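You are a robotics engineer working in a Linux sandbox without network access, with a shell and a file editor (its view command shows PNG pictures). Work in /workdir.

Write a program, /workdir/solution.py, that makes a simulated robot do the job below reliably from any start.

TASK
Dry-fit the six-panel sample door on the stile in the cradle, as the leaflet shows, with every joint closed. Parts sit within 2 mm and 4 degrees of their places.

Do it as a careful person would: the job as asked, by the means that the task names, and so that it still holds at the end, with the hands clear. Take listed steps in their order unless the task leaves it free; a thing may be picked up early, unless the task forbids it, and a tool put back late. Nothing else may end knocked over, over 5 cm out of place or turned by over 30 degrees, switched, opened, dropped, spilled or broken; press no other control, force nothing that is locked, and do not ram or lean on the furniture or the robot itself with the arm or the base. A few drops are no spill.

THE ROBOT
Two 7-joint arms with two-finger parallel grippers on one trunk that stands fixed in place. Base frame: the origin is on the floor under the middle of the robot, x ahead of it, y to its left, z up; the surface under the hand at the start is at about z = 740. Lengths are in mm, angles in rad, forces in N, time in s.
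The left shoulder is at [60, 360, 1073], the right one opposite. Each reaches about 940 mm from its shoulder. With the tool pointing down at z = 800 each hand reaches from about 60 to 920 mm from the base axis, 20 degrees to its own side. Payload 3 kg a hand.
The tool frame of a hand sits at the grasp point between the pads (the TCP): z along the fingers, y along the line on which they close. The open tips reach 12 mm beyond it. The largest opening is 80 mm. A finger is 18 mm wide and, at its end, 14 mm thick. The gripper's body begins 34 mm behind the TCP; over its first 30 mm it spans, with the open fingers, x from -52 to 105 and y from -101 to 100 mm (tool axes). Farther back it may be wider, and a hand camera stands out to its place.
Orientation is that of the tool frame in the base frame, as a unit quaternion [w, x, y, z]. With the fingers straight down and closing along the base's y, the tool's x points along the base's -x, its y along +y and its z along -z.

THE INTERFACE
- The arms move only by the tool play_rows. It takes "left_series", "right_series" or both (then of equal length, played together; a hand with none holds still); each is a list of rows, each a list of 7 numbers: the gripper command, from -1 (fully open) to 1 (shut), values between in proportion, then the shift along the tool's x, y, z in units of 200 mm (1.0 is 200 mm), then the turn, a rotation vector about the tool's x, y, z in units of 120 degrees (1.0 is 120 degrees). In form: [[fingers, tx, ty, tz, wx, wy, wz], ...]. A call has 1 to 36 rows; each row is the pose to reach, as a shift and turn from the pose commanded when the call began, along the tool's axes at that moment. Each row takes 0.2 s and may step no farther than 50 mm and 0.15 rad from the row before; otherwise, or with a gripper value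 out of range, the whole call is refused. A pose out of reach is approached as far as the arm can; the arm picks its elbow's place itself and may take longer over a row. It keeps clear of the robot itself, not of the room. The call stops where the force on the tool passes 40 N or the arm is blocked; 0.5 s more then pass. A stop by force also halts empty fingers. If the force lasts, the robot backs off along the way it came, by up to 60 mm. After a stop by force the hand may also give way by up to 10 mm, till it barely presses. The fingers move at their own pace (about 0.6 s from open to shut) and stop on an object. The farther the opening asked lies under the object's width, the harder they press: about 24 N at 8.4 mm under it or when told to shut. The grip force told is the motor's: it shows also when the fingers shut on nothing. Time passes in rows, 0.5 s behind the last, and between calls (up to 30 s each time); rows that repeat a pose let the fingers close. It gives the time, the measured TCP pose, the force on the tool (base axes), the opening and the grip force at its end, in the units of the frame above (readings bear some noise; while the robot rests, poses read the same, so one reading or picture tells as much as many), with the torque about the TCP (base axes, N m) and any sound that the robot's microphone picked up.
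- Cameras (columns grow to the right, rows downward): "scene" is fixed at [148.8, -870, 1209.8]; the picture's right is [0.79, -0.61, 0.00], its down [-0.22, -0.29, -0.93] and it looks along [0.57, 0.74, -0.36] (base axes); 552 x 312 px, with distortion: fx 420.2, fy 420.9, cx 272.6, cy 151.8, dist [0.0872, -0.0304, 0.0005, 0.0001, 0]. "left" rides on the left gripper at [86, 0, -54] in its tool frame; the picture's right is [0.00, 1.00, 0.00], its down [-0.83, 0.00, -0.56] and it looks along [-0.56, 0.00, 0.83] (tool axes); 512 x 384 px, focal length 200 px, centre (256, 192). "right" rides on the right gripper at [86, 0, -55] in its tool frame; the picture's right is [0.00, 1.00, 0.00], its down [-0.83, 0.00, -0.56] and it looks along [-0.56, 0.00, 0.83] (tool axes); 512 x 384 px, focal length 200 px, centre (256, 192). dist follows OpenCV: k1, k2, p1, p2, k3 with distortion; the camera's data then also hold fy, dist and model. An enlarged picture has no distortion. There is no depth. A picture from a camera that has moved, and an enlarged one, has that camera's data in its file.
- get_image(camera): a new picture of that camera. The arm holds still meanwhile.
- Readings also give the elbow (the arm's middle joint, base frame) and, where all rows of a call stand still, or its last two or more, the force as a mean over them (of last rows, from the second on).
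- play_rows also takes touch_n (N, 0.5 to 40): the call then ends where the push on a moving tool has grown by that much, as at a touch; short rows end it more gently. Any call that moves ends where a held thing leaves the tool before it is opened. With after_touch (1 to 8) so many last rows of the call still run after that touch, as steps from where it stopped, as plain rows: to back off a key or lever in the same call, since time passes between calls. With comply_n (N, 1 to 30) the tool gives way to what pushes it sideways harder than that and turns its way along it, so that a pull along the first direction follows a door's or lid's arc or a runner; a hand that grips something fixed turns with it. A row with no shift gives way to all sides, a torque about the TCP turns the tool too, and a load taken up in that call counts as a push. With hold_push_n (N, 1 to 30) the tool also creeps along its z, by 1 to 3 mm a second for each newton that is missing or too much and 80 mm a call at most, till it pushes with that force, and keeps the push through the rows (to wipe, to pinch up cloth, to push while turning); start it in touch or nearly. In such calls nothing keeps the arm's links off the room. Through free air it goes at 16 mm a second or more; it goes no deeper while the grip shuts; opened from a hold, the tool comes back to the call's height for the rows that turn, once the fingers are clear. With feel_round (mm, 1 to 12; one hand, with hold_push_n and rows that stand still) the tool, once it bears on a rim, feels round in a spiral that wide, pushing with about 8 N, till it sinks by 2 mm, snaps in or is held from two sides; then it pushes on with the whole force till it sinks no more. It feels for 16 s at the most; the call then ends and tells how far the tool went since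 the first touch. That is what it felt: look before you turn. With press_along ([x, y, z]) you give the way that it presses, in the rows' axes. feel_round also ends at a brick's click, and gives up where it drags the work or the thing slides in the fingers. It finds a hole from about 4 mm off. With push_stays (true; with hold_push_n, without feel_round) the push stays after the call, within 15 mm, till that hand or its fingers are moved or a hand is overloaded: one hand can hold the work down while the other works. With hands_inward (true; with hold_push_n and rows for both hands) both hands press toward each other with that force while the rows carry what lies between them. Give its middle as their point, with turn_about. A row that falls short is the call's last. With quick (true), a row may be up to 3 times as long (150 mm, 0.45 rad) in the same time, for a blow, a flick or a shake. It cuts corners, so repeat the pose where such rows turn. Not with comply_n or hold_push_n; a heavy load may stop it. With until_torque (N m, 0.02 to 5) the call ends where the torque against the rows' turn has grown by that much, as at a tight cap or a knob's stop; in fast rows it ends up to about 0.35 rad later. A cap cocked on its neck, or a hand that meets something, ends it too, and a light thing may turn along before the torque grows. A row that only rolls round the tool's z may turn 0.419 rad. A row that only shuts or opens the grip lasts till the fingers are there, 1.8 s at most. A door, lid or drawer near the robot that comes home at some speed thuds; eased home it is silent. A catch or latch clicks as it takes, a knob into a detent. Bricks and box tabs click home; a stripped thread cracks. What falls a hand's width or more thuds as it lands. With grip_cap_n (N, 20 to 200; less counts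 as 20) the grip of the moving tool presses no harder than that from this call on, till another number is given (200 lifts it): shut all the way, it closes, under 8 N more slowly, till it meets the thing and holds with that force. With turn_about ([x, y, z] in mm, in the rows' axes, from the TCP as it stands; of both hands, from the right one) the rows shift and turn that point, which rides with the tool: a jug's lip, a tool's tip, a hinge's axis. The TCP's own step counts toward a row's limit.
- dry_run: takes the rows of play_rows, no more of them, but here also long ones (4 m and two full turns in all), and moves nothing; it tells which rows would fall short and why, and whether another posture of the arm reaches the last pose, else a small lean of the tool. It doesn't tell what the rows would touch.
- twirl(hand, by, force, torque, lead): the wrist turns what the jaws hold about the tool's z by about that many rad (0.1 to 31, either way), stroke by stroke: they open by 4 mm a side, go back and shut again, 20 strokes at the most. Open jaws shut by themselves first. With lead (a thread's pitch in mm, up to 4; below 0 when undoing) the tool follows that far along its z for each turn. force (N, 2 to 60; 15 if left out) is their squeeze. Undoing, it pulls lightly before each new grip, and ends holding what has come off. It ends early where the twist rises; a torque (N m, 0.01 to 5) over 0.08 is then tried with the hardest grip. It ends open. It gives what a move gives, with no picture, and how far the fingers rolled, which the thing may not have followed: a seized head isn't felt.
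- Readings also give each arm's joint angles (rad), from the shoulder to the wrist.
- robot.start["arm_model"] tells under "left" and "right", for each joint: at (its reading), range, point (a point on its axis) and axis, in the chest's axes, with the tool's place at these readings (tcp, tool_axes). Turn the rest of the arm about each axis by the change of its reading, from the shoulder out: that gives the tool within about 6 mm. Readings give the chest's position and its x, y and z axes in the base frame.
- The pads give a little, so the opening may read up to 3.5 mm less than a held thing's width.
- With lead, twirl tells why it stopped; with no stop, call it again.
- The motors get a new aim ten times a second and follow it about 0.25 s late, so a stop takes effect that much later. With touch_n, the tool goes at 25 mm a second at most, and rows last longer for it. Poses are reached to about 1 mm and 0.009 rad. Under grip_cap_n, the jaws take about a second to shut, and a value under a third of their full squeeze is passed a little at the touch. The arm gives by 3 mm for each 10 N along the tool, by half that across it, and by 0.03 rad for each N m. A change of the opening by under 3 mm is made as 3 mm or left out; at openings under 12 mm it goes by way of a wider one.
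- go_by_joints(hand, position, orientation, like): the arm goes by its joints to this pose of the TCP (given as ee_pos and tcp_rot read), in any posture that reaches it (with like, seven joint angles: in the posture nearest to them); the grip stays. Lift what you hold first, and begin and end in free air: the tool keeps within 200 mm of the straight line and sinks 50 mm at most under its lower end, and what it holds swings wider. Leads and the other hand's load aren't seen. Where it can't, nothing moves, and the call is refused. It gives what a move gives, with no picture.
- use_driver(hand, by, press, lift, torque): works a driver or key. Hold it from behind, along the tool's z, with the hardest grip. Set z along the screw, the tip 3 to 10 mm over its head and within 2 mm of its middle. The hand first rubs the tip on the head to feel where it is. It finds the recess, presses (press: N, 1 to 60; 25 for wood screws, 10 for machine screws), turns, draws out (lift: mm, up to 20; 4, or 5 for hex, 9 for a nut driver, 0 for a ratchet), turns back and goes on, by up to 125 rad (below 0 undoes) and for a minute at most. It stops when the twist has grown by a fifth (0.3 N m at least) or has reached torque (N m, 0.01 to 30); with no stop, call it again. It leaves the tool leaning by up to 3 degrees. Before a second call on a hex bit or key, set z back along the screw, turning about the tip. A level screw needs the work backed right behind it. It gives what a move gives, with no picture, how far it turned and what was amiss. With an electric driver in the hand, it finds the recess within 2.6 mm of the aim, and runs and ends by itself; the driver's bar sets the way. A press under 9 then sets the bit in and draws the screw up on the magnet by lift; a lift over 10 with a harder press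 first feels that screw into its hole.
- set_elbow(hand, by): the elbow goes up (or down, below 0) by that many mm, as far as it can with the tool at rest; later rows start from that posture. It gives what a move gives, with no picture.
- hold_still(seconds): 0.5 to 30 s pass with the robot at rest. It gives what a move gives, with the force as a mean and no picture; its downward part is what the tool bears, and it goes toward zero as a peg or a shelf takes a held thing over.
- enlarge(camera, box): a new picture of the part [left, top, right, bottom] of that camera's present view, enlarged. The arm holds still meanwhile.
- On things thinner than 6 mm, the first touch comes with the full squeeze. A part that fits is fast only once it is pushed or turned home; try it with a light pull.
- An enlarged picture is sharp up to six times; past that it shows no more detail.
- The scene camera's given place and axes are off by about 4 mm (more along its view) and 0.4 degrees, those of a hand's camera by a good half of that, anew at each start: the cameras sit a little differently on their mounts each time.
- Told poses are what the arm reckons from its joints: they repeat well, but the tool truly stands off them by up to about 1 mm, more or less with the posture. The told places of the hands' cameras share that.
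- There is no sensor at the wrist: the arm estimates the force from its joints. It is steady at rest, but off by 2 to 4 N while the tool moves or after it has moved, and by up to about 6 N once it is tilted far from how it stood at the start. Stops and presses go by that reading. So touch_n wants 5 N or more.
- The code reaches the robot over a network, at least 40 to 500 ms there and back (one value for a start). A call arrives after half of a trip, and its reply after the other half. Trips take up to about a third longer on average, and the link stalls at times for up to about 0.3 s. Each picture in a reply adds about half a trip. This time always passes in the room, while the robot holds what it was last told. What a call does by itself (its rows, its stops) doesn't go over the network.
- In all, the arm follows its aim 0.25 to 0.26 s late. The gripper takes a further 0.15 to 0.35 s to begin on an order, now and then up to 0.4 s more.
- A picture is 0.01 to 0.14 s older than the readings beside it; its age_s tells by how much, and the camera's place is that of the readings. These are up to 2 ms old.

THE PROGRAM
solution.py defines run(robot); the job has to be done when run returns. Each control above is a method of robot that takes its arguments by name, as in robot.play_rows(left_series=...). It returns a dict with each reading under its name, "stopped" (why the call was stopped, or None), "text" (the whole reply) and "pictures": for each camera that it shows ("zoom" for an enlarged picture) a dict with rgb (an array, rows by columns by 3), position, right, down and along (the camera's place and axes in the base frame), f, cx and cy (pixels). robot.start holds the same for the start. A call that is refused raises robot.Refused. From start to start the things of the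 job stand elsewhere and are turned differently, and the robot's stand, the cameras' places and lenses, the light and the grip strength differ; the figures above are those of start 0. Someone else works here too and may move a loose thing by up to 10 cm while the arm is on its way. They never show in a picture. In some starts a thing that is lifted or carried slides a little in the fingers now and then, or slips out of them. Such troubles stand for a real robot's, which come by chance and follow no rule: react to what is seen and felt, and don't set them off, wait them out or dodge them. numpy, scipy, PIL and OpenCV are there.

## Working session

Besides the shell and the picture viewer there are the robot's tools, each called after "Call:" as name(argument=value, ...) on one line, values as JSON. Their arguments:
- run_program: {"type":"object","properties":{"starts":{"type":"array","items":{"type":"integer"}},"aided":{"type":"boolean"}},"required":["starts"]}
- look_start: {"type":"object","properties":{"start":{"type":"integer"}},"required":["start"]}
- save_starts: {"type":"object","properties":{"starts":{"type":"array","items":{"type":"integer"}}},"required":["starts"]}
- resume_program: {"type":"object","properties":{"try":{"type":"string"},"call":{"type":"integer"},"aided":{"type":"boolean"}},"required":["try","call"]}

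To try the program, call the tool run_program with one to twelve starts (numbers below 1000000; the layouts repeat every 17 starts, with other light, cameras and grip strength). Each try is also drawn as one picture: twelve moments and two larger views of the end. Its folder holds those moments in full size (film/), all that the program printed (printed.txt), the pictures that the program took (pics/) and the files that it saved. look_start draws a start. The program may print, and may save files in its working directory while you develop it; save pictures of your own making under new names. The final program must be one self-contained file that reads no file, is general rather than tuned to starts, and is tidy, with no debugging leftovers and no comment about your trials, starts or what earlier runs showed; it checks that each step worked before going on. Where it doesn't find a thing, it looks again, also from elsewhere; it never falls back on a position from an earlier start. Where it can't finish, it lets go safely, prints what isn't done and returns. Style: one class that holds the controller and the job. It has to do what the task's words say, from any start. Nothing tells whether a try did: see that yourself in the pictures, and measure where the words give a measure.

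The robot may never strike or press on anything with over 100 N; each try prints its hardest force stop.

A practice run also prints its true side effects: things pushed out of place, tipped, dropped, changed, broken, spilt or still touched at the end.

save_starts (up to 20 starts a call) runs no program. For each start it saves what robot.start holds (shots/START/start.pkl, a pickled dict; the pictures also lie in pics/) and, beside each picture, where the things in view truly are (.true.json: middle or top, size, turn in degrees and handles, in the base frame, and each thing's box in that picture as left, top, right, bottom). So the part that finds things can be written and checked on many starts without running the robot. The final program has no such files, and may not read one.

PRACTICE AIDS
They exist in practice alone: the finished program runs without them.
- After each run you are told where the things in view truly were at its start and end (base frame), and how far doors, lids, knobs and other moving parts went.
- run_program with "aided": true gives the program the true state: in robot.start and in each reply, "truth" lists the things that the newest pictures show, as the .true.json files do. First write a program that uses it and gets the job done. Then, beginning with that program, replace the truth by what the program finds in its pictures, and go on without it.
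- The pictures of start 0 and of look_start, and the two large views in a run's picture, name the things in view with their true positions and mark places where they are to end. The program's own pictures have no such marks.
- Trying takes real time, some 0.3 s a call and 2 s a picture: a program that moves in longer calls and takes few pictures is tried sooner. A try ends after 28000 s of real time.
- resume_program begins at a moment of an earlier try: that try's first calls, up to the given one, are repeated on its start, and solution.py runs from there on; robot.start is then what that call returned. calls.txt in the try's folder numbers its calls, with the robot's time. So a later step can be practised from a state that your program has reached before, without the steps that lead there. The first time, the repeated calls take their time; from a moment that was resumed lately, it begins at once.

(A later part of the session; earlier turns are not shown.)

```bash
cd /workdir && sed -n 1967,2125p solution.py
```

```text
    def open_up(self, thing):
        """Takes out a rail that bars the way to a part behind the door, while nothing stands between the rails."""
        rails = [t for place, t in self.fitted.items() if place in STEPS[1]]
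        if not rails or len(self.fitted) > len(rails) + 2 or thing.pose[0, 3] < self.door[0, 3]:
            return False
        handy = functools.partial(self.handy, thing, self.room(thing, *rails))
        return (handy() or self.dragging(thing, handy, rails)) and any(
            map(self.lift_aside, sorted(rails, key=lambda t: abs(t.pose[1, 3] - thing.pose[1, 3]))))

    def set_aside(self, thing, shun=NOTHING):
        """Moves a part to where it is easy to lift, or out of the shunned space; tells whether there was a way."""
        def clear(pose):
            return clearance(solid(pose, thing.shape.boxes), shun, 40) > 30

        around = self.room(thing)
        handy = functools.partial(self.handy, thing, around)
        if thing.shifts > 5:
            return False
        if self.lift_aside(thing, shun):
            return True
        if len(shun):
            way = self.dragging(thing, lambda pose: clear(pose) and handy(pose)) or self.dragging(thing, clear)
        else:
            way = not handy() and self.dragging(thing, handy)
        if way:
            thing.shifts += 1
            self.drag(thing, way)
        return bool(way)

    def unblock(self, thing):
        """Sets aside a neighbour that keeps a part from being lifted or slid out; tells whether there was a way."""
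        others = [t for t in self.loose() if t is not thing and not self.racked(t)]
        if self.handy(thing, self.room(thing)):
            return False
        around = self.room(thing, *others)
        lifted = join(*solid(frame(p=np.outer((0, 15, 40), UP)) @ thing.pose, thing.shape.boxes))
        needs = [join(lifted, solid(thing.pose @ meet, hand_boxes(opening, BACK)))
                 for lean in LEANS for picks in self.pickings(thing, around, lean).values()
                 for few in [best_few(picks, 12, self.random)] for meet, opening in zip(few.meet, few.opening)]
        if not self.handy(thing, around) and (
                way := self.dragging(thing, functools.partial(self.handy, thing, around), others)):
            needs.append(join(*solid(frame(p=waypoints(way.corners)) @ thing.pose, thing.shape.boxes)))
        blocked = [([t for t in others if clearance(solid_of([t]), need) < 8], need) for need in needs]
        blocked.sort(key=lambda b: len(b[0]))
        return any(self.set_aside(t, need) for blockers, need in blocked[:4] for t in blockers)

    def carry_on(self, hand, thing):
        """Takes the part in the hand one stage nearer to its place, or lays it down if there is no way."""
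        tries = 3 if self.fumbles < 3 and thing not in self.doubted else 0
        for place in [place for place, part in self.due() if part is thing] * tries:
            plan = self.plan(thing, place, {hand: pick_from(self.grasp_held(hand), None)})
            if plan and plan.fitting:
                return self.insert(hand, thing, place, plan.fitting)
            if plan:
                return self.hand_over(hand, thing, plan)
        self.lay_down(hand, thing)

    def fetch(self, pairs):
        """Picks up the part that gets to its place most easily; tells whether there was one."""
        for lean in LEANS:
            plans = [(thing, plan) for place, thing in pairs
                     if (plan := self.plan(thing, place, self.pickings(thing, self.room(thing), lean)))]
            if plans:
                thing, plan = min(plans, key=lambda p: p[1].cost)
                self.pick_up(plan.hand, thing, plan.grasp)
                return True
        return False

    def advance(self):
        """Does the next thing that needs doing; tells whether there was a way."""
        for hand in HANDS:
            self.back_off(hand)
        if CRADLE not in self.fitted:
            return self.take_stock()
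        for hand, (thing, _) in list(self.held.items()):
            self.carry_on(hand, thing)
            return True
        while self.stirred:
            self.survey(self.stirred[-1])
            self.stirred.pop()
        for thing in self.loose():
            if thing.kind in ("stile", "bottom rail", "frieze rail", "top rail") and not thing.examined:
                self.examine(thing)
        self.sort_rails()
        for place, thing in self.due():
            if (height := self.height_over(place, thing)) is not None and thing.shifts < 6:
                thing.shifts += 3
                self.seat_home(place, thing, height)
                return True
        self.tolerance = np.inf
        behind, due = self.in_the_way(), self.due()
        last = [(place, thing) for place, thing in due if behind == [thing]]
        wanted = [thing for _, thing in due]
        for parts, pairs in ((sorted(behind, key=lambda t: t in wanted), last), (wanted, due)):
            for tolerance in (6, 6, 9, np.inf):
                self.tolerance = tolerance
                if self.fetch(pairs) or any(map(self.set_aside, parts)) or any(map(self.unblock, parts)):
                    return True
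            if any(map(self.open_up, parts)):
                return True
        self.impasses += 1
        if self.impasses <= 2:
            self.survey()
        return self.impasses <= 2

    def take_stock(self):
        """The first look round: the things, the table and the stile that may already lie in the cradle."""
        self.survey()
        if "cradle" in self.lacking():
            return False
        self.table = np.median([apply(t.pose, t.shape.corners)[:, 2].min()
                                for t in self.things if not t.kind.endswith("panel")])
        borne = np.concatenate([apply(t.pose, t.shape.corners if t.kind in FIXTURES else np.zeros((1, 3)))
                                for t in self.things])
        cradle = self.fitted[CRADLE] = next(t for t in self.things if t.kind == "cradle")
        x, y = cradle.pose[:2, 3]
        half = abs(borne[:, 1] - y).max() - 40
        self.floor_space = np.array([(borne[:, 0].min(), y - half), (x, y + half)])
        cradle.pose = level(cradle.pose @ turn(2, 180 * (cradle.pose[0, 1] < 0)))
        for stile in (t for t in self.things if t.kind == "stile" and length(t.pose[:3, 3] - cradle.pose[:3, 3]) < 6):
            self.examine(stile)
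            if stile.pose[2, 2] > 0.99:
                stile.pose, self.fitted[BASE] = level(stile.pose), stile
        return True

    def note(self, trouble):
        print(f"Trouble: {trouble}.")
        self.fumbles += 1
        if isinstance(trouble, Mishap) and trouble.spot is not None:
            self.stirred.append(trouble.spot)

    def finish(self):
        """Lays down what is still held, clears the hands and says what isn't done."""
        for hand in HANDS * 2:
            try:
                self.back_off(hand)
                if hand in self.held:
                    self.lay_down(hand, self.held[hand][0])
                self.park(hand)
            except Exception as trouble:
                self.note(trouble)
        undone = [place.kind for step in STEPS for place in step if place not in self.fitted]
        print(f"Not fitted: {', '.join(undone)}." if undone else "The door is fitted.")

    def run(self):
        """Goes on step by step; after any trouble it takes stock and plans anew, till there is no way left."""
        troubles = 0
        for _ in range(150):
            try:
                if troubles > 20 or not self.open_places() or not self.advance():
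                    break
            except Exception as trouble:
                self.note(trouble)
                troubles += 1
        self.finish()


def run(robot):
    DoorFitter(robot).run()
```

```bash
cd /workdir && sed -n 1,285p solution.py
```

```text
"""Dry-fits the six-panel sample door on the stile in the cradle.

Lengths are in mm, angles in rad. A pose is a 4 x 4 matrix. A part's own frame has x along the
stiles, y through the door's thickness and z up, as the part stands in the finished door.
"""
import functools
import itertools
from types import SimpleNamespace

import cv2
import numpy as np
from scipy.sparse.csgraph import dijkstra
from scipy.spatial import ConvexHull
from scipy.spatial.transform import Rotation

HANDS = ("left", "right")
OTHER = dict(zip(HANDS, HANDS[::-1]))
UP = np.array([0.0, 0.0, 1.0])
rad = np.radians
inv = np.linalg.inv


# ---------------------------------------------------------------- poses

def length(v):
    return np.linalg.norm(v, axis=-1)


def unit(v):
    return v / np.maximum(length(v), 1e-9)[..., None]


def rot(axis, angle):
    """Rotation matrices about the coordinate axis 0, 1 or 2."""
    angle = np.asarray(angle, float)
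    i, j = (axis + 1) % 3, (axis + 2) % 3
    R = np.zeros(angle.shape + (3, 3))
    R[..., axis, axis] = 1
    R[..., i, i] = R[..., j, j] = np.cos(angle)
    R[..., j, i] = np.sin(angle)
    R[..., i, j] = -np.sin(angle)
    return R


def frame(R=np.eye(3), p=(0, 0, 0)):
    R, p = np.asarray(R, float), np.asarray(p, float)
    T = np.zeros(np.broadcast_shapes(R.shape[:-2], p.shape[:-1]) + (4, 4))
    T[..., :3, :3], T[..., :3, 3], T[..., 3, 3] = R, p, 1
    return T


def shift(x=0.0, y=0.0, z=0.0):
    return frame(p=(x, y, z))


def turn(axis, degrees):
    return frame(rot(axis, rad(degrees)))


def from_twist(v):
    return frame(Rotation.from_rotvec(v[3:]).as_matrix(), v[:3])


def to_twist(T):
    return np.r_[T[:3, 3], Rotation.from_matrix(T[:3, :3]).as_rotvec()]


def apply(T, points):
    return points @ np.swapaxes(T[..., :3, :3], -1, -2) + (T[..., None, :3, 3] if T.ndim > 2 else T[:3, 3])


def apart(A, B):
    """Distance and angle in degrees between two poses."""
    v = to_twist(inv(A) @ B)
    return length(v[:3]), np.degrees(length(v[3:]))


def between(A, B, share):
    return A @ from_twist(to_twist(inv(A) @ B) * share)


def waypoints(corners):
    """Ten points on each of the two legs between three corners."""
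    return np.concatenate([np.linspace(corners[..., k, :], corners[..., k + 1, :], 10, axis=-2) for k in (0, 1)], -2)


def level(T):
    """The pose with its z turned upright."""
    return frame(rot(2, np.arctan2(T[1, 0], T[0, 0])), T[:3, 3])


def slides(pivot, xs, zs, angles):
    """Moves in the x-z plane of pivot: shifts, and turns about its y."""
    return [pivot @ shift(x, 0, z) @ turn(1, angle) @ inv(pivot) for x, z, angle in itertools.product(xs, zs, angles)]


# ---------------------------------------------------------------- shapes

GROOVE, DEPTH, THICK = 3.6, 6.0, 11.0   # half width and depth of the grooves, half thickness of the frame
RAILS = {"bottom rail": (56, -171.0, (1,)), "lock rail": (44, -41.0, (-1, 1)),
         "frieze rail": (30, 108.0, (-1, 1)), "top rail": (30, 184.0, (-1,))}   # width, place, grooved sides
BAYS = {"medium": (80, -103.0), "long": (112, 37.0), "short": (46, 146.0)}      # width, place
SLOTS = (-75, 0, 75)   # of the panel holder


def block(*spans):
    """Corners of a box; each span is a half size or a (low, high) pair."""
    return np.array(list(itertools.product(*[s if np.ndim(s) else (-s, s) for s in spans])), float)


def both_sides(points, axis):
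    return [points, points * np.where(np.arange(3) == axis, -1, 1)]


def depth_in(planes, points):
    """How deep points lie in the union of convex pieces; below 0 outside."""
    return -(np.einsum("pkj,nj->npk", planes[..., :3], points) + planes[..., 3]).max(2).min(1)


def along_line(a, b, n1, n2):
    """Samples of an edge: place, direction, the normals on both sides and the length each stands for."""
    count = int(np.clip(length(b - a) / 4, 3, 48))
    return np.array([np.r_[a + (k + 0.5) / count * (b - a), unit(b - a), n1, n2, length(b - a) / count]
                     for k in range(count)])


def make_shape(pieces, boxes=None, flips=(), marks=(), twins=()):
    """A solid of convex pieces with samples of its outer edges.

    flips are the axes of its half-turn symmetries, marks further lines on it (two ends and a normal),
    twins the turns after which it looks nearly the same.
    """
    hulls = [ConvexHull(p) for p in pieces]
    planes = [np.unique(h.equations.round(5) + 0.0, axis=0) for h in hulls]
    most = max(map(len, planes))
    planes = np.array([np.resize(p, (most, 4)) for p in planes])
    samples, lines = [along_line(a, b, n, n) for a, b, n in np.array(marks, float)], []
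    for hull in hulls:
        for i, j in ((i, j) for i, near in enumerate(hull.neighbors) for j in near if i < j):
            n1, n2 = hull.equations[[i, j], :3]
            a, b = hull.points[np.intersect1d(hull.simplices[i], hull.simplices[j])]
            if n1 @ n2 > 0.95 or length(b - a) < 4:
                continue
            line = along_line(a, b, n1, n2)
            bare = np.all([depth_in(planes, line[:, :3] + 0.05 * n - 0.2 * unit(other - n * (n @ other))) < 0
                           for n, other in ((n1, n2), (n2, n1))], 0)
            samples.append(line[bare])
            if bare.all() and length(b - a) > 25:
                lines.append((a, b))
    samples = np.concatenate(samples)
    boxes = np.array([(p.min(0), p.max(0)) for p in boxes or pieces])
    flips = [np.eye(4)] + [turn(axis, 180) for axis in flips]
    distinct = {min(tuple(apply(f, line).round(1).ravel()) for f in flips)
                for ends in np.array(lines) for line in (ends, ends[::-1])}
    return SimpleNamespace(
        planes=planes, boxes=boxes, corners=np.concatenate(pieces), low=boxes[:, 0].min(0), high=boxes[:, 1].max(0),
        at=samples[:, :3], along=samples[:, 3:6], normals=samples[:, 6:12].reshape(-1, 2, 3), span=samples[:, 12],
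        lines=np.reshape(sorted(distinct), (-1, 2, 3)), flips=flips, twins=twins)


def stile_shape():
    cuts = [-211] + [x + s * (w / 2 - DEPTH + 0.3) for w, x, _ in RAILS.values() for s in (-1, 1)] + [211]
    cheeks = both_sides(block(211, (GROOVE, THICK), 16), 1)
    webs = [block(span, GROOVE, (-5, 16 - DEPTH)) for span in np.reshape(cuts, (-1, 2))]
    pencil = [((x, -THICK, -16), (x, THICK, -16), -UP) for x in cuts[1:-1]]
    pencil += [((x, s * THICK, -16), (x, s * THICK, -7), (0, s, 0)) for x in cuts[1:-1] for s in (-1, 1)]
    return make_shape(cheeks + webs + [block(211, GROOVE, (-16, -5))], [block(211, THICK, 16)], marks=pencil)


def rail_shape(width, grooves):
    half = width / 2
    core = block([s * (half - DEPTH * (s in grooves)) for s in (-1, 1)], GROOVE, 63)
    tenon = np.r_[block(half - DEPTH, 3.3, 81.4), block(half - DEPTH - 1.6, 1.7, 83)]
    return make_shape(both_sides(block(half, (GROOVE, THICK), 63), 1) + [core, tenon],
                      [block(half, THICK, 63), tenon], (0, 1, 2) if len(grooves) == 2 else (0,))


def muntin_shape(bay):
    half = bay / 2 - 0.55
    stub = np.r_[block(half + 5, 3, 6), block(half + 4, 2, 7)]
    return make_shape(both_sides(block(half, (GROOVE, THICK), 13), 1) + [block(half, GROOVE, 13 - DEPTH), stub],
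                      [block(half, THICK, 13), stub], (0, 1, 2))


def panel_shape(bay):
    half = bay / 2 + 4.9
    slab = np.r_[block(half, 3, 29), block(half - 1.5, 1.5, 30.5)]
    field = np.r_[block(half - 7, 3, 23.5), block(half - 15.7, 7, 14.6)]
    return make_shape([slab, field], [slab, block(half - 13, 7, 17)], (0, 1, 2), twins=[turn(1, 90)] * (half < 35))


def cradle_shape():
    jaws = [b for side in both_sides(block((110, 169.8), (11.5, 31.7), (-16, 3.6)), 0) for b in both_sides(side, 1)]
    stops = both_sides(block((211.4, 224.6), 19.7, (-16, 1.6)), 0)
    return make_shape([block(224.8, 35.5, (-28, -16))] + jaws + stops, flips=(2,))


def panel_holder_shape():
    walls = [wall + (0, y, 0) for y in SLOTS for wall in both_sides(block(110, (7.4, 15.4), (-6, 14)), 1)]
    return make_shape([block(110, 95, (-14, -6))] + walls, flips=(2,))


def rail_holder_shape():
    pieces = [block(85, 70, (-14, -6)), block(85, 41.4, (-6, 14))] + both_sides(block(85, (48.6, 70), (-6, 14)), 1)
    return make_shape(pieces, flips=(2,))


def leaflet_shape():
    board = apply(shift(y=-22.8, z=-3.8) @ turn(0, -29.8), block(210, (0, 2), 148.5))
    slices = [block(210, (y, 97), (z, z + 53)) for y, z in zip(np.arange(-97, 30, 26.8), np.arange(-132.5, 132, 53))]
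    return make_shape([board], slices)


def finger_shape():
    """The edges of a finger that its own camera sees, from the middle of the pad's face."""
    lines = [((7.75, 9.25, 10.55), (8.6, 9.15, -5.25)), ((-8.6, 8, -5.4), (-8.7, 0, -5.15)),
             ((8.7, 7.96, -5.55), (-8.55, 8, -5.4)), ((8.75, 13.9, -5.6), (8.8, 13.8, 8)),
             ((8.4, 16, -6.1), (9.6, 26.4, -24.1)), ((8.2, 8.7, -6.1), (9.5, 19.06, -24.1)),
             ((-8.6, 8.15, -6.1), (-7.4, 13.6, -24.1)), ((7.75, 1, 10.55), (7.75, 9, 10.55))]
    return make_shape([block(1, (4, 5), 1)], marks=[(a, b, (1, 0, 0)) for a, b in lines])


SHAPES = {"finger": finger_shape(), "leaflet": leaflet_shape(), "stile": stile_shape(), "cradle": cradle_shape(),
          "panel holder": panel_holder_shape(), "rail holder": rail_holder_shape(),
          **{name: rail_shape(width, grooves) for name, (width, _, grooves) in RAILS.items()},
          **{f"{name} muntin": muntin_shape(bay) for name, (bay, _) in BAYS.items()},
          **{f"{name} panel": panel_shape(bay) for name, (bay, _) in BAYS.items()}}
STOCK = {kind: 2 if kind.endswith(("stile", "panel")) else 1 for kind in SHAPES if kind != "finger"}
FIXTURES = ("cradle", "leaflet", "panel holder", "rail holder")


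class Record(SimpleNamespace):
    """Named values that are equal only to themselves."""
    __eq__, __ne__, __hash__ = object.__eq__, object.__ne__, object.__hash__


def make_thing(kind, pose):
    return Record(kind=kind, shape=SHAPES[kind], pose=pose, grooves=np.zeros(2), examined=False, shifts=0)


HAND = np.array([(p.min(0), p.max(0)) for p in [
    *both_sides(block(9, (0, 14.2), (-7, 12)), 1), *both_sides(block(10, (7, 22), (-18, -7)), 1),
    *both_sides(block(11, (2, 26), (-34, -18)), 1), block(24, 103, (-105, -32)), block((-54, -22), 19, (-82, -41)),
    block((66, 108), 18, (-84, -41)), block((22, 68), 8, (-98, -64)), block(46, 103, (-147, -103)),
    block(46, 46, (-255, -145))]])


def hand_boxes(gap, back=0.0):
    """The fingers (six boxes), the gripper and the last link in the tool frame, drawn back by up to back."""
    boxes = HAND - np.outer((back, 0), UP)
    return boxes + np.multiply.outer(np.asarray(gap) / 2, np.outer([1, -1] * 3 + [0] * 6, (0, 1, 0))[:, None])


# ---------------------------------------------------------------- the door

def make_place(kind, x, z, entry, releases, turned=0):
    """Where a part goes, in the frame of the stile in the cradle.

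    entry is the height over its seat at which it meets the door, releases those at which it may be let go.
    """
    return Record(kind=kind, seat=shift(x, 0, z) @ turn(0, turned), entry=entry, releases=releases)


def make_steps():
    rails = [make_place(name, x, 79, 20, (0,)) for name, (_, x, _) in RAILS.items()]
    infill = [[make_place(f"{name} {part}", x, z, entry, releases) for name, (_, x) in BAYS.items()]
              for part, z, entry, releases in (("panel", 40.5, 152, (40, 52, 72, 80, 90, 107)),
                                               ("muntin", 78, 97, (28, 34, 42, 52, 62)),
                                               ("panel", 115.5, 77, (0, 8, 16, 24, 29, 36)))]
    base, top = make_place("stile", 0, 0, 20, (0, 4, 8)), make_place("stile", 0, 158, 20, (0, 6, 12), 180)
    return [[base], rails, *infill, [top]]


CRADLE = make_place("cradle", 0, 0, 0, ())
STEPS = make_steps()
BASE, TOP = STEPS[0][0], STEPS[-1][0]
DOOR_BOX = np.array([[(-214, -14, -16), (214, 14, 180)]], float)


# ---------------------------------------------------------------- fitting shapes to pictures

TONES = np.float32(8000)   # steps for each unit of log brightness
SURE = 0.6                 # the share of its edges that must show for a part to count as seen
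```

```bash
cd /workdir && awk '$2>2150 && $2<3400' runs/028_start108/calls.txt | grep -v -E "enlarge|hold_still" | awk '{printf "%s:%s:%s ", $1,$2,substr($4,1,2)} $4=="get_image"{print ""}' | head -150 | cut -c1-330
```

```text
2114:2151.4:pl 2115:2153.7:go 2116:2155.2:go 2117:2157.4:go 2119:2158.6:ge 
2125:2160.4:ge 
2130:2162.4:pl 2131:2163.4:pl 2132:2164.4:pl 2133:2167.2:pl 2134:2168.2:pl 2135:2169.2:pl 2136:2170.2:pl 2137:2171.5:go 2138:2172.7:go 2139:2173.9:go 2141:2175.1:ge 
2147:2176.9:ge 
2152:2179.0:pl 2153:2180.0:pl 2154:2181.0:pl 2156:2182.3:ge 
2162:2184.2:ge 
2167:2186.1:pl 2168:2187.1:pl 2169:2188.1:pl 2170:2191.3:pl 2171:2193.3:pl 2172:2195.1:pl 2173:2196.5:pl 2174:2198.2:go 2175:2199.7:go 2176:2201.2:go 2177:2203.1:go 2178:2205.0:go 2179:2206.9:go 2181:2208.1:ge 
2186:2212.5:pl 2187:2215.4:go 2189:2216.6:ge 
2194:2218.3:pl 2195:2221.3:pl 2196:2222.3:pl 2197:2224.2:pl 2198:2226.0:pl 2199:2227.6:pl 2201:2228.8:ge 
2206:2231.3:go 2207:2233.6:go 2208:2235.4:go 2209:2237.2:go 2210:2238.3:go 2211:2240.3:pl 2212:2241.8:go 2213:2244.1:go 2214:2245.6:go 2216:2246.8:ge 
2222:2248.7:ge 
2227:2250.9:pl 2228:2253.9:pl 2229:2256.1:pl 2230:2257.9:pl 2231:2259.5:pl 2232:2260.9:pl 2233:2262.6:go 2234:2264.3:go 2235:2266.0:go 2237:2267.2:ge 
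2242:2268.7:go 2243:2270.6:go 2244:2273.0:go 2245:2275.4:go 2246:2276.9:go 2248:2278.1:ge 
2253:2280.9:pl 2254:2281.9:pl 2255:2282.9:pl 2256:2283.9:pl 2257:2286.4:pl 2258:2287.8:go 2259:2289.1:go 2260:2291.2:go 2262:2292.4:ge 
2268:2294.2:ge 
2273:2296.1:pl 2274:2297.1:pl 2275:2298.1:pl 2277:2299.3:ge 
2283:2301.2:ge 
2288:2303.0:pl 2289:2304.0:pl 2290:2305.0:pl 2291:2307.0:pl 2292:2309.4:pl 2293:2311.2:pl 2294:2312.6:pl 2295:2314.3:go 2296:2316.7:go 2297:2319.0:go 2298:2320.6:go 2299:2322.2:go 2301:2323.4:ge 
2306:2325.6:go 2307:2327.1:go 2309:2328.3:ge 
2314:2330.9:go 2315:2332.3:go 2316:2333.7:go 2318:2334.9:ge 
2323:2336.9:go 2324:2338.2:go 2326:2339.4:ge 
2331:2342.2:go 2332:2343.5:go 2333:2344.9:go 2334:2346.9:pl 2335:2348.4:go 2336:2350.6:go 2337:2351.9:go 2339:2353.1:ge 
2344:2355.2:go 2345:2356.4:go 2347:2357.6:ge 
2352:2360.6:go 2353:2362.9:go 2354:2364.2:go 2355:2365.6:go 2356:2367.0:go 2358:2368.2:ge 
2363:2369.8:go 2364:2371.2:go 2365:2373.2:go 2366:2375.2:go 2368:2376.4:ge 
2373:2378.8:go 2374:2380.9:go 2375:2382.3:go 2376:2383.9:go 2377:2386.0:go 2378:2387.7:go 2379:2389.0:go 2381:2390.2:ge 
2386:2393.0:go 2388:2394.2:ge 
2393:2396.6:go 2394:2398.7:go 2395:2400.2:go 2397:2401.3:ge 
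2402:2403.5:go 2403:2404.8:go 2404:2405.8:go 2406:2407.0:ge 
2411:2409.9:go 2412:2411.4:go 2413:2412.9:go 2414:2415.5:go 2415:2417.4:go 2416:2419.3:go 2418:2420.5:ge 
2423:2423.1:go 2424:2425.8:go 2425:2427.6:go 2426:2429.8:go 2427:2432.0:go 2428:2433.6:go 2430:2434.8:ge 
2435:2445.1:go 2436:2446.5:go 2437:2448.7:go 2438:2450.8:go 2439:2452.2:go 2440:2453.5:go 2442:2454.7:ge 
2447:2457.5:go 2448:2458.9:go 2449:2460.2:go 2451:2461.5:ge 
2456:2464.2:go 2457:2465.6:go 2458:2467.0:go 2460:2468.2:ge 
2465:2470.2:go 2466:2471.6:go 2468:2472.7:ge 
2473:2476.2:go 2474:2477.6:go 2475:2478.9:go 2476:2480.3:go 2477:2482.5:go 2478:2483.8:go 2480:2485.0:ge 
2485:2487.8:go 2486:2489.1:go 2488:2490.3:ge 
2493:2493.6:go 2494:2495.2:go 2495:2496.8:go 2496:2498.1:go 2497:2499.6:go 2499:2500.8:ge 
2504:2503.6:go 2505:2504.8:go 2506:2506.1:go 2508:2507.3:ge 
2513:2510.4:go 2514:2512.5:go 2515:2513.8:go 2516:2516.1:go 2517:2517.5:go 2518:2519.2:go 2519:2520.6:go 2521:2521.8:ge 
2526:2524.5:go 2528:2525.7:ge 
2533:2527.4:go 2534:2529.2:go 2536:2530.4:ge 
2541:2532.3:go 2542:2533.6:go 2543:2534.8:go 2545:2535.9:ge 
2550:2538.0:go 2551:2539.6:go 2552:2541.0:go 2553:2543.7:go 2554:2545.6:go 2555:2548.2:go 2557:2549.4:ge 
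2562:2552.8:go 2563:2554.7:go 2564:2556.6:go 2565:2558.0:go 2566:2560.2:go 2567:2561.6:go 2569:2562.8:ge 
2574:2572.8:go 2575:2574.2:go 2576:2575.7:go 2577:2577.0:go 2578:2579.2:go 2579:2580.5:go 2581:2581.7:ge 
2586:2584.5:go 2587:2585.8:go 2588:2587.1:go 2590:2588.3:ge 
2595:2591.6:go 2596:2593.1:go 2597:2594.6:go 2599:2595.8:ge 
2604:2597.9:go 2605:2599.3:go 2607:2600.5:ge 
2612:2603.4:go 2613:2604.7:go 2614:2606.1:go 2615:2607.5:go 2616:2609.6:go 2617:2610.9:go 2619:2612.1:ge 
2624:2614.9:go 2625:2616.4:go 2627:2617.6:ge 
2632:2621.3:go 2633:2622.8:go 2634:2625.0:go 2635:2626.3:go 2636:2627.7:go 2638:2628.9:ge 
2643:2631.1:go 2644:2632.3:go 2645:2633.6:go 2647:2634.8:ge 
2652:2637.4:go 2653:2639.5:go 2654:2640.9:go 2655:2642.5:go 2656:2644.6:go 2657:2646.2:go 2658:2648.3:go 2660:2649.5:ge 
2665:2653.0:go 2667:2654.2:ge 
2672:2656.9:go 2673:2658.5:go 2675:2659.7:ge 
2680:2661.8:go 2681:2663.2:go 2682:2664.2:go 2684:2665.4:ge 
2689:2667.6:go 2690:2669.8:go 2691:2671.2:go 2692:2673.9:go 2693:2675.9:go 2694:2677.8:go 2696:2679.0:ge 
2701:2681.6:go 2702:2683.6:go 2703:2685.5:go 2704:2687.8:go 2705:2689.3:go 2706:2690.8:go 2708:2691.9:ge 
2713:2701.8:pl 2714:2704.2:go 2715:2707.3:go 2716:2709.3:go 2718:2710.5:ge 
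2723:2712.0:pl 2724:2715.0:pl 2725:2716.0:pl 2726:2717.0:pl 2727:2718.0:pl 2728:2720.0:pl 2729:2721.7:pl 2730:2722.7:pl 2731:2724.5:pl 2732:2725.3:pl 2733:2726.8:go 2734:2728.2:go 2735:2729.6:go 2736:2731.0:go 2737:2733.0:pl 2738:2735.2:go 2739:2736.6:go 2740:2738.7:go 2742:2739.9:ge 
2748:2741.8:ge 
2753:2745.1:pl 2754:2746.7:go 2755:2748.3:go 2757:2749.5:ge 
2762:2752.1:go 2763:2754.1:go 2765:2755.2:ge 
2771:2757.1:ge 
2776:2767.3:go 2777:2769.6:go 2778:2771.3:go 2779:2772.5:go 2780:2773.7:go 2781:2774.8:go 2782:2776.8:pl 2783:2779.0:go 2784:2780.4:go 2785:2782.0:go 2787:2783.2:ge 
2793:2785.0:ge 
2798:2786.6:pl 2799:2790.3:pl 2800:2791.3:pl 2801:2792.3:pl 2802:2793.3:pl 2803:2795.3:pl 2804:2797.2:pl 2805:2799.1:pl 2806:2800.2:pl 2807:2802.2:go 2808:2804.2:go 2810:2805.4:ge 
2815:2808.4:go 2816:2810.4:go 2817:2812.4:go 2818:2813.9:go 2820:2815.1:ge 
2825:2818.0:pl 2826:2818.9:pl 2827:2819.9:pl 2828:2820.9:pl 2829:2823.4:pl 2830:2824.8:go 2831:2826.2:go 2832:2827.4:go 2834:2828.6:ge 
2840:2830.5:ge 
2845:2832.3:pl 2846:2833.3:pl 2847:2834.3:pl 2849:2835.6:ge 
2855:2837.4:ge 
2860:2839.4:pl 2861:2840.4:pl 2862:2841.4:pl 2863:2842.9:pl 2864:2844.6:go 2865:2845.9:go 2866:2847.1:go 2867:2848.7:go 2868:2850.3:go 2869:2852.0:go 2870:2853.6:go 2871:2855.4:go 2872:2857.1:go 2873:2858.6:go 2874:2860.6:pl 2875:2862.4:go 2876:2864.1:go 2877:2866.5:go 2879:2867.7:ge 
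2885:2869.5:ge 
2890:2872.9:go 2891:2874.6:go 2892:2876.2:go 2893:2877.2:go 2894:2878.8:go 2895:2880.3:go 2896:2881.8:go 2897:2883.7:go 2898:2885.6:go 2900:2886.8:ge 
2905:2889.6:pl 2906:2890.6:pl 2907:2891.6:pl 2908:2892.6:pl 2909:2894.7:pl 2910:2896.1:go 2911:2897.3:go 2912:2899.3:go 2914:2900.5:ge 
2920:2902.3:ge 
2925:2904.5:pl 2926:2905.5:pl 2927:2906.4:pl 2928:2908.2:go 2930:2909.4:ge 
2936:2911.3:ge 
2941:2913.2:pl 2942:2914.2:pl 2943:2915.2:pl 2944:2916.6:pl 2945:2918.1:go 2946:2919.4:go 2947:2921.4:go 2948:2922.9:go 2949:2924.5:go 2950:2926.2:go 2951:2927.9:go 2952:2929.6:go 2953:2931.1:go 2954:2932.6:go 2955:2934.0:go 2956:2935.3:go 2957:2938.3:pl 2958:2940.7:go 2959:2942.3:go 2960:2944.7:go 2962:2945.9:ge 
2968:2947.7:ge 
2973:2950.7:go 2974:2953.1:go 2975:2954.7:go 2976:2956.4:go 2977:2958.1:go 2978:2959.8:go 2979:2961.6:go 2980:2963.3:go 2981:2965.0:go 2982:2966.4:go 2984:2967.6:ge 
2989:2970.5:pl 2990:2971.5:pl 2991:2972.4:pl 2992:2973.4:pl 2993:2976.3:pl 2994:2977.6:go 2995:2978.8:go 2996:2980.1:go 2998:2981.3:ge 
3004:2983.2:ge 
3009:2985.7:pl 3010:2987.3:go 3011:2988.7:go 3012:2989.9:go 3013:2991.5:go 3014:2993.3:go 3015:2995.1:go 3016:2997.0:go 3017:2998.7:go 3018:3000.4:go 3019:3002.6:pl 3020:3004.6:go 3021:3006.6:go 3023:3007.7:ge 
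3029:3009.6:ge 
3034:3016.9:pl 3035:3018.8:go 3036:3020.6:go 3037:3022.3:go 3038:3024.0:go 3040:3025.2:ge 
3045:3027.5:go 3046:3028.9:go 3048:3030.1:ge 
3054:3032.0:ge 
3059:3034.4:go 3060:3036.0:go 3061:3037.0:go 3062:3039.1:go 3063:3041.1:go 3064:3043.1:go 3065:3044.5:go 3066:3045.8:go 3067:3047.4:go 3069:3048.6:ge 
3074:3051.4:pl 3075:3052.4:pl 3076:3053.4:pl 3077:3054.4:pl 3078:3055.9:go 3079:3057.2:go 3080:3058.4:go 3082:3059.6:ge 
3088:3061.4:ge 
3093:3063.4:pl 3094:3064.4:pl 3095:3065.4:pl 3097:3066.7:ge 
3103:3068.6:ge 
3108:3070.5:pl 3109:3071.5:pl 3110:3072.5:pl 3112:3073.8:ge 
3118:3075.6:ge 
3123:3077.8:pl 3124:3078.8:pl 3125:3079.8:pl 3126:3081.4:pl 3127:3083.0:go 3128:3084.3:go 3129:3086.2:go 3130:3088.1:go 3131:3090.0:go 3132:3091.8:go 3133:3093.7:go 3134:3095.2:go 3135:3097.9:pl 3136:3099.6:go 3137:3101.3:go 3138:3103.0:go 3140:3104.2:ge 
3146:3106.0:ge 
3151:3109.7:pl 3152:3110.8:go 3153:3112.4:go 3154:3114.1:go 3155:3115.9:go 3156:3117.8:go 3158:3119.0:ge 
3163:3121.1:go 3164:3122.5:go 3166:3123.7:ge 
3172:3125.5:ge 
3177:3128.6:go 3178:3130.5:go 3179:3131.4:go 3180:3133.4:pl 3181:3135.2:go 3182:3136.8:go 3183:3138.5:go 3185:3139.7:ge 
3191:3141.6:ge 
3196:3143.2:pl 3197:3146.2:pl 3198:3147.2:pl 3199:3148.2:pl 3200:3149.2:pl 3201:3151.2:pl 3202:3153.2:pl 3203:3154.9:pl 3204:3156.3:pl 3205:3157.8:go 3206:3159.3:go 3207:3160.8:go 3209:3161.9:ge 
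3214:3164.2:go 3215:3165.6:go 3216:3167.1:go 3218:3168.3:ge 
3224:3170.1:ge 
3229:3171.8:pl 3230:3174.8:pl 3231:3175.8:pl 3232:3176.8:pl 3233:3177.8:pl 3234:3179.8:pl 3235:3181.8:pl 3236:3183.4:pl 3237:3184.8:pl 3238:3186.5:go 3239:3188.2:go 3240:3190.0:go 3242:3191.2:ge 
3247:3193.5:go 3248:3195.2:go 3249:3196.9:go 3250:3198.7:go 3251:3200.1:go 3252:3201.6:go 3254:3202.8:ge 
3259:3205.7:pl 3260:3206.7:pl 3261:3207.7:pl 3262:3208.7:pl 3263:3210.8:pl 3264:3212.1:go 3265:3213.5:go 3266:3214.7:go 3268:3215.9:ge 
3274:3217.8:ge 
3279:3219.6:pl 3280:3220.8:pl 3281:3221.9:pl 3283:3223.3:ge 
3289:3225.1:ge 
3294:3227.2:pl 3295:3228.2:pl 3296:3229.2:pl 3298:3230.5:ge 
3304:3232.3:ge 
3309:3234.5:pl 3310:3235.4:pl 3311:3236.4:pl 3312:3237.8:pl 3313:3239.4:go 3314:3240.7:go 3315:3242.0:go 3316:3243.7:go 3317:3245.5:go 3318:3247.4:go 3319:3249.5:go 3320:3251.6:go 3321:3253.8:pl 3322:3255.5:go 3323:3257.9:go 3324:3259.5:go 3326:3260.7:ge 
3332:3262.5:ge 
3337:3265.7:go 3338:3267.3:go 3339:3268.8:go 3340:3270.3:go 3341:3272.4:go 3342:3274.6:go 3343:3276.7:go 3344:3278.3:go 3346:3279.5:ge 
3351:3282.3:pl 3352:3283.3:pl 3353:3284.3:pl 3354:3285.3:pl 3355:3287.6:pl 3356:3288.8:go 3357:3290.8:go 3358:3292.2:go 3360:3293.4:ge 
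3366:3295.2:ge 
3371:3297.3:pl 3372:3298.3:pl 3373:3299.2:pl 3375:3300.6:ge 
3381:3302.4:ge 
3386:3304.6:pl 3387:3305.6:pl 3388:3306.6:pl 3390:3307.9:ge 
3396:3309.7:ge 
3401:3311.8:pl 3402:3312.8:pl 3403:3313.8:pl 3404:3315.2:pl 3405:3316.8:go 3406:3318.8:go 3407:3320.7:go 3408:3322.3:go 3409:3324.4:go 3410:3326.5:go 3411:3328.6:go 3412:3330.1:go 3413:3331.6:go 3414:3334.4:pl 3415:3336.0:go 3416:3337.6:go 3417:3339.3:go 3419:3340.4:ge 
3425:3342.3:ge 
3430:3345.2:go 3431:3347.0:go 3432:3348.8:go 3433:3350.0:go 3434:3351.7:go 3435:3354.6:go 3436:3355.9:go 3437:3358.0:go 3438:3360.2:go 3439:3361.7:go 3441:3362.9:ge 
3446:3365.8:pl 3447:3366.8:pl 3448:3367.8:pl 3449:3368.8:pl 3450:3371.1:pl 3451:3372.4:go 3452:3373.8:go 3453:3375.8:go 3455:3377.0:ge 
3461:3378.8:ge 
3466:3380.6:pl 3467:3381.6:pl 3468:3382.6:pl 3470:3383.9:ge 
3476:3385.7:ge 
3481:3387.6:pl 3482:3388.6:pl 3483:3389.6:pl 3485:3390.8:ge 
3491:3392.7:ge 
3496:3394.6:pl 3497:3395.6:pl 3498:3396.6:pl 3499:3398.0:pl 
```

```bash
cd /workdir && python3 - <<'E'
from PIL import Image, ImageDraw
import glob,os
def pic(n):
    for h in ('left','right'):
        for k in (n,n+1):
            f=f'runs/028_start108/pics/{k:03d}_{h}.png'
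            if os.path.exists(f): return f
ns=[2262,2277,2283,2301,2309,2318,2326,2339,2347]
W=Image.new('RGB',(3*512,3*384))
for i,n in enumerate(ns):
    f=pic(n); im=Image.open(f).convert('RGB'); ImageDraw.Draw(im).text((4,4),os.path.basename(f),fill=(255,255,0)); W.paste(im,((i%3)*512,(i//3)*384))
W.save('/tmp/a.png')
E
ls dev; cat dev/t21.py | head -80
```

```text
PACK
__pycache__
bak1
base.py
base2.py
build.py
data.py
ed.py
final1.py
kin.py
lg.sh
meas.py
mock.py
mont.py
p1_geom.py
p2_shapes.py
p3_vision.py
p4_arm.py
p4b_grasps.py
p5_find.py
p6_motion.py
p7_look.py
p8_plan.py
p9_act.py
runmock.sh
t1.py
t10.py
t11.py
t12.py
t13.py
t14.py
t15.py
t16.py
t17.py
t18.py
t19.py
t2.py
t20.py
t21.py
t22.py
t23.py
t24.py
t25.py
t26.py
t27.py
t28.py
t29.py
t3.py
t30.py
t31.py
t32.py
t4.py
t5.py
t6.py
t7.py
t8.py
t9.py
t_cal.py
top.py
util.py
x1.py
x2.py
x3.py
xa.py
xb.py
xd.py
from mock import *
src=open('/workdir/dev/x3.py').read()
exec(src[src.index('def _restore'):src.index('class DoorFitter')])
def restored(f):
    d=pickle.load(open(f,'rb')); m=Mock(0); m.width={h:22. for h in HANDS}; _restore(m,d)
    for h,q in zip(HANDS,d['q'].reshape(2,7)):
        m.put(h,q); m.readings[f'{h}_finger_gap']=m.width[h] if h in m.held else m.opening[h]
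    return m
if __name__=='__main__':
    m=restored(sys.argv[1]); c=m.call
    def call(name,**a):
        if name=='go_by_joints':
            h=a['hand']; q0=m.joints(h); q=np.linspace(q0,a['like'],8); T=link_poses(h,q)[2]
            print(h,(np.array(a['like'])-q0).round(2))
            if h in m.held:
                t,g=m.held[h]
                for x in T: print('   ',(x@g)[:3,3].round(),(x@g)[:3,2].round(2),clearance(solid(x@g,t.shape.boxes),m.room(),100).round(),clearance(solid(x,hand_boxes(30)),m.room(),100).round())
        return c(name,**a)
    m.call=call; m.advance(); print(m.log)Traceback (most recent call last):
    fp.seek(0)
    ^^^^^^^
AttributeError: 'NoneType' object has no attribute 'seek'

During handling of the above exception, another exception occurred:

Traceback (most recent call last):
  File "<stdin>", line 11, in <module>
AttributeError: 'NoneType' object has no attribute 'read'
```

View /tmp/a.png

```text
The path /tmp/a.png does not exist. Please provide a valid path.
```

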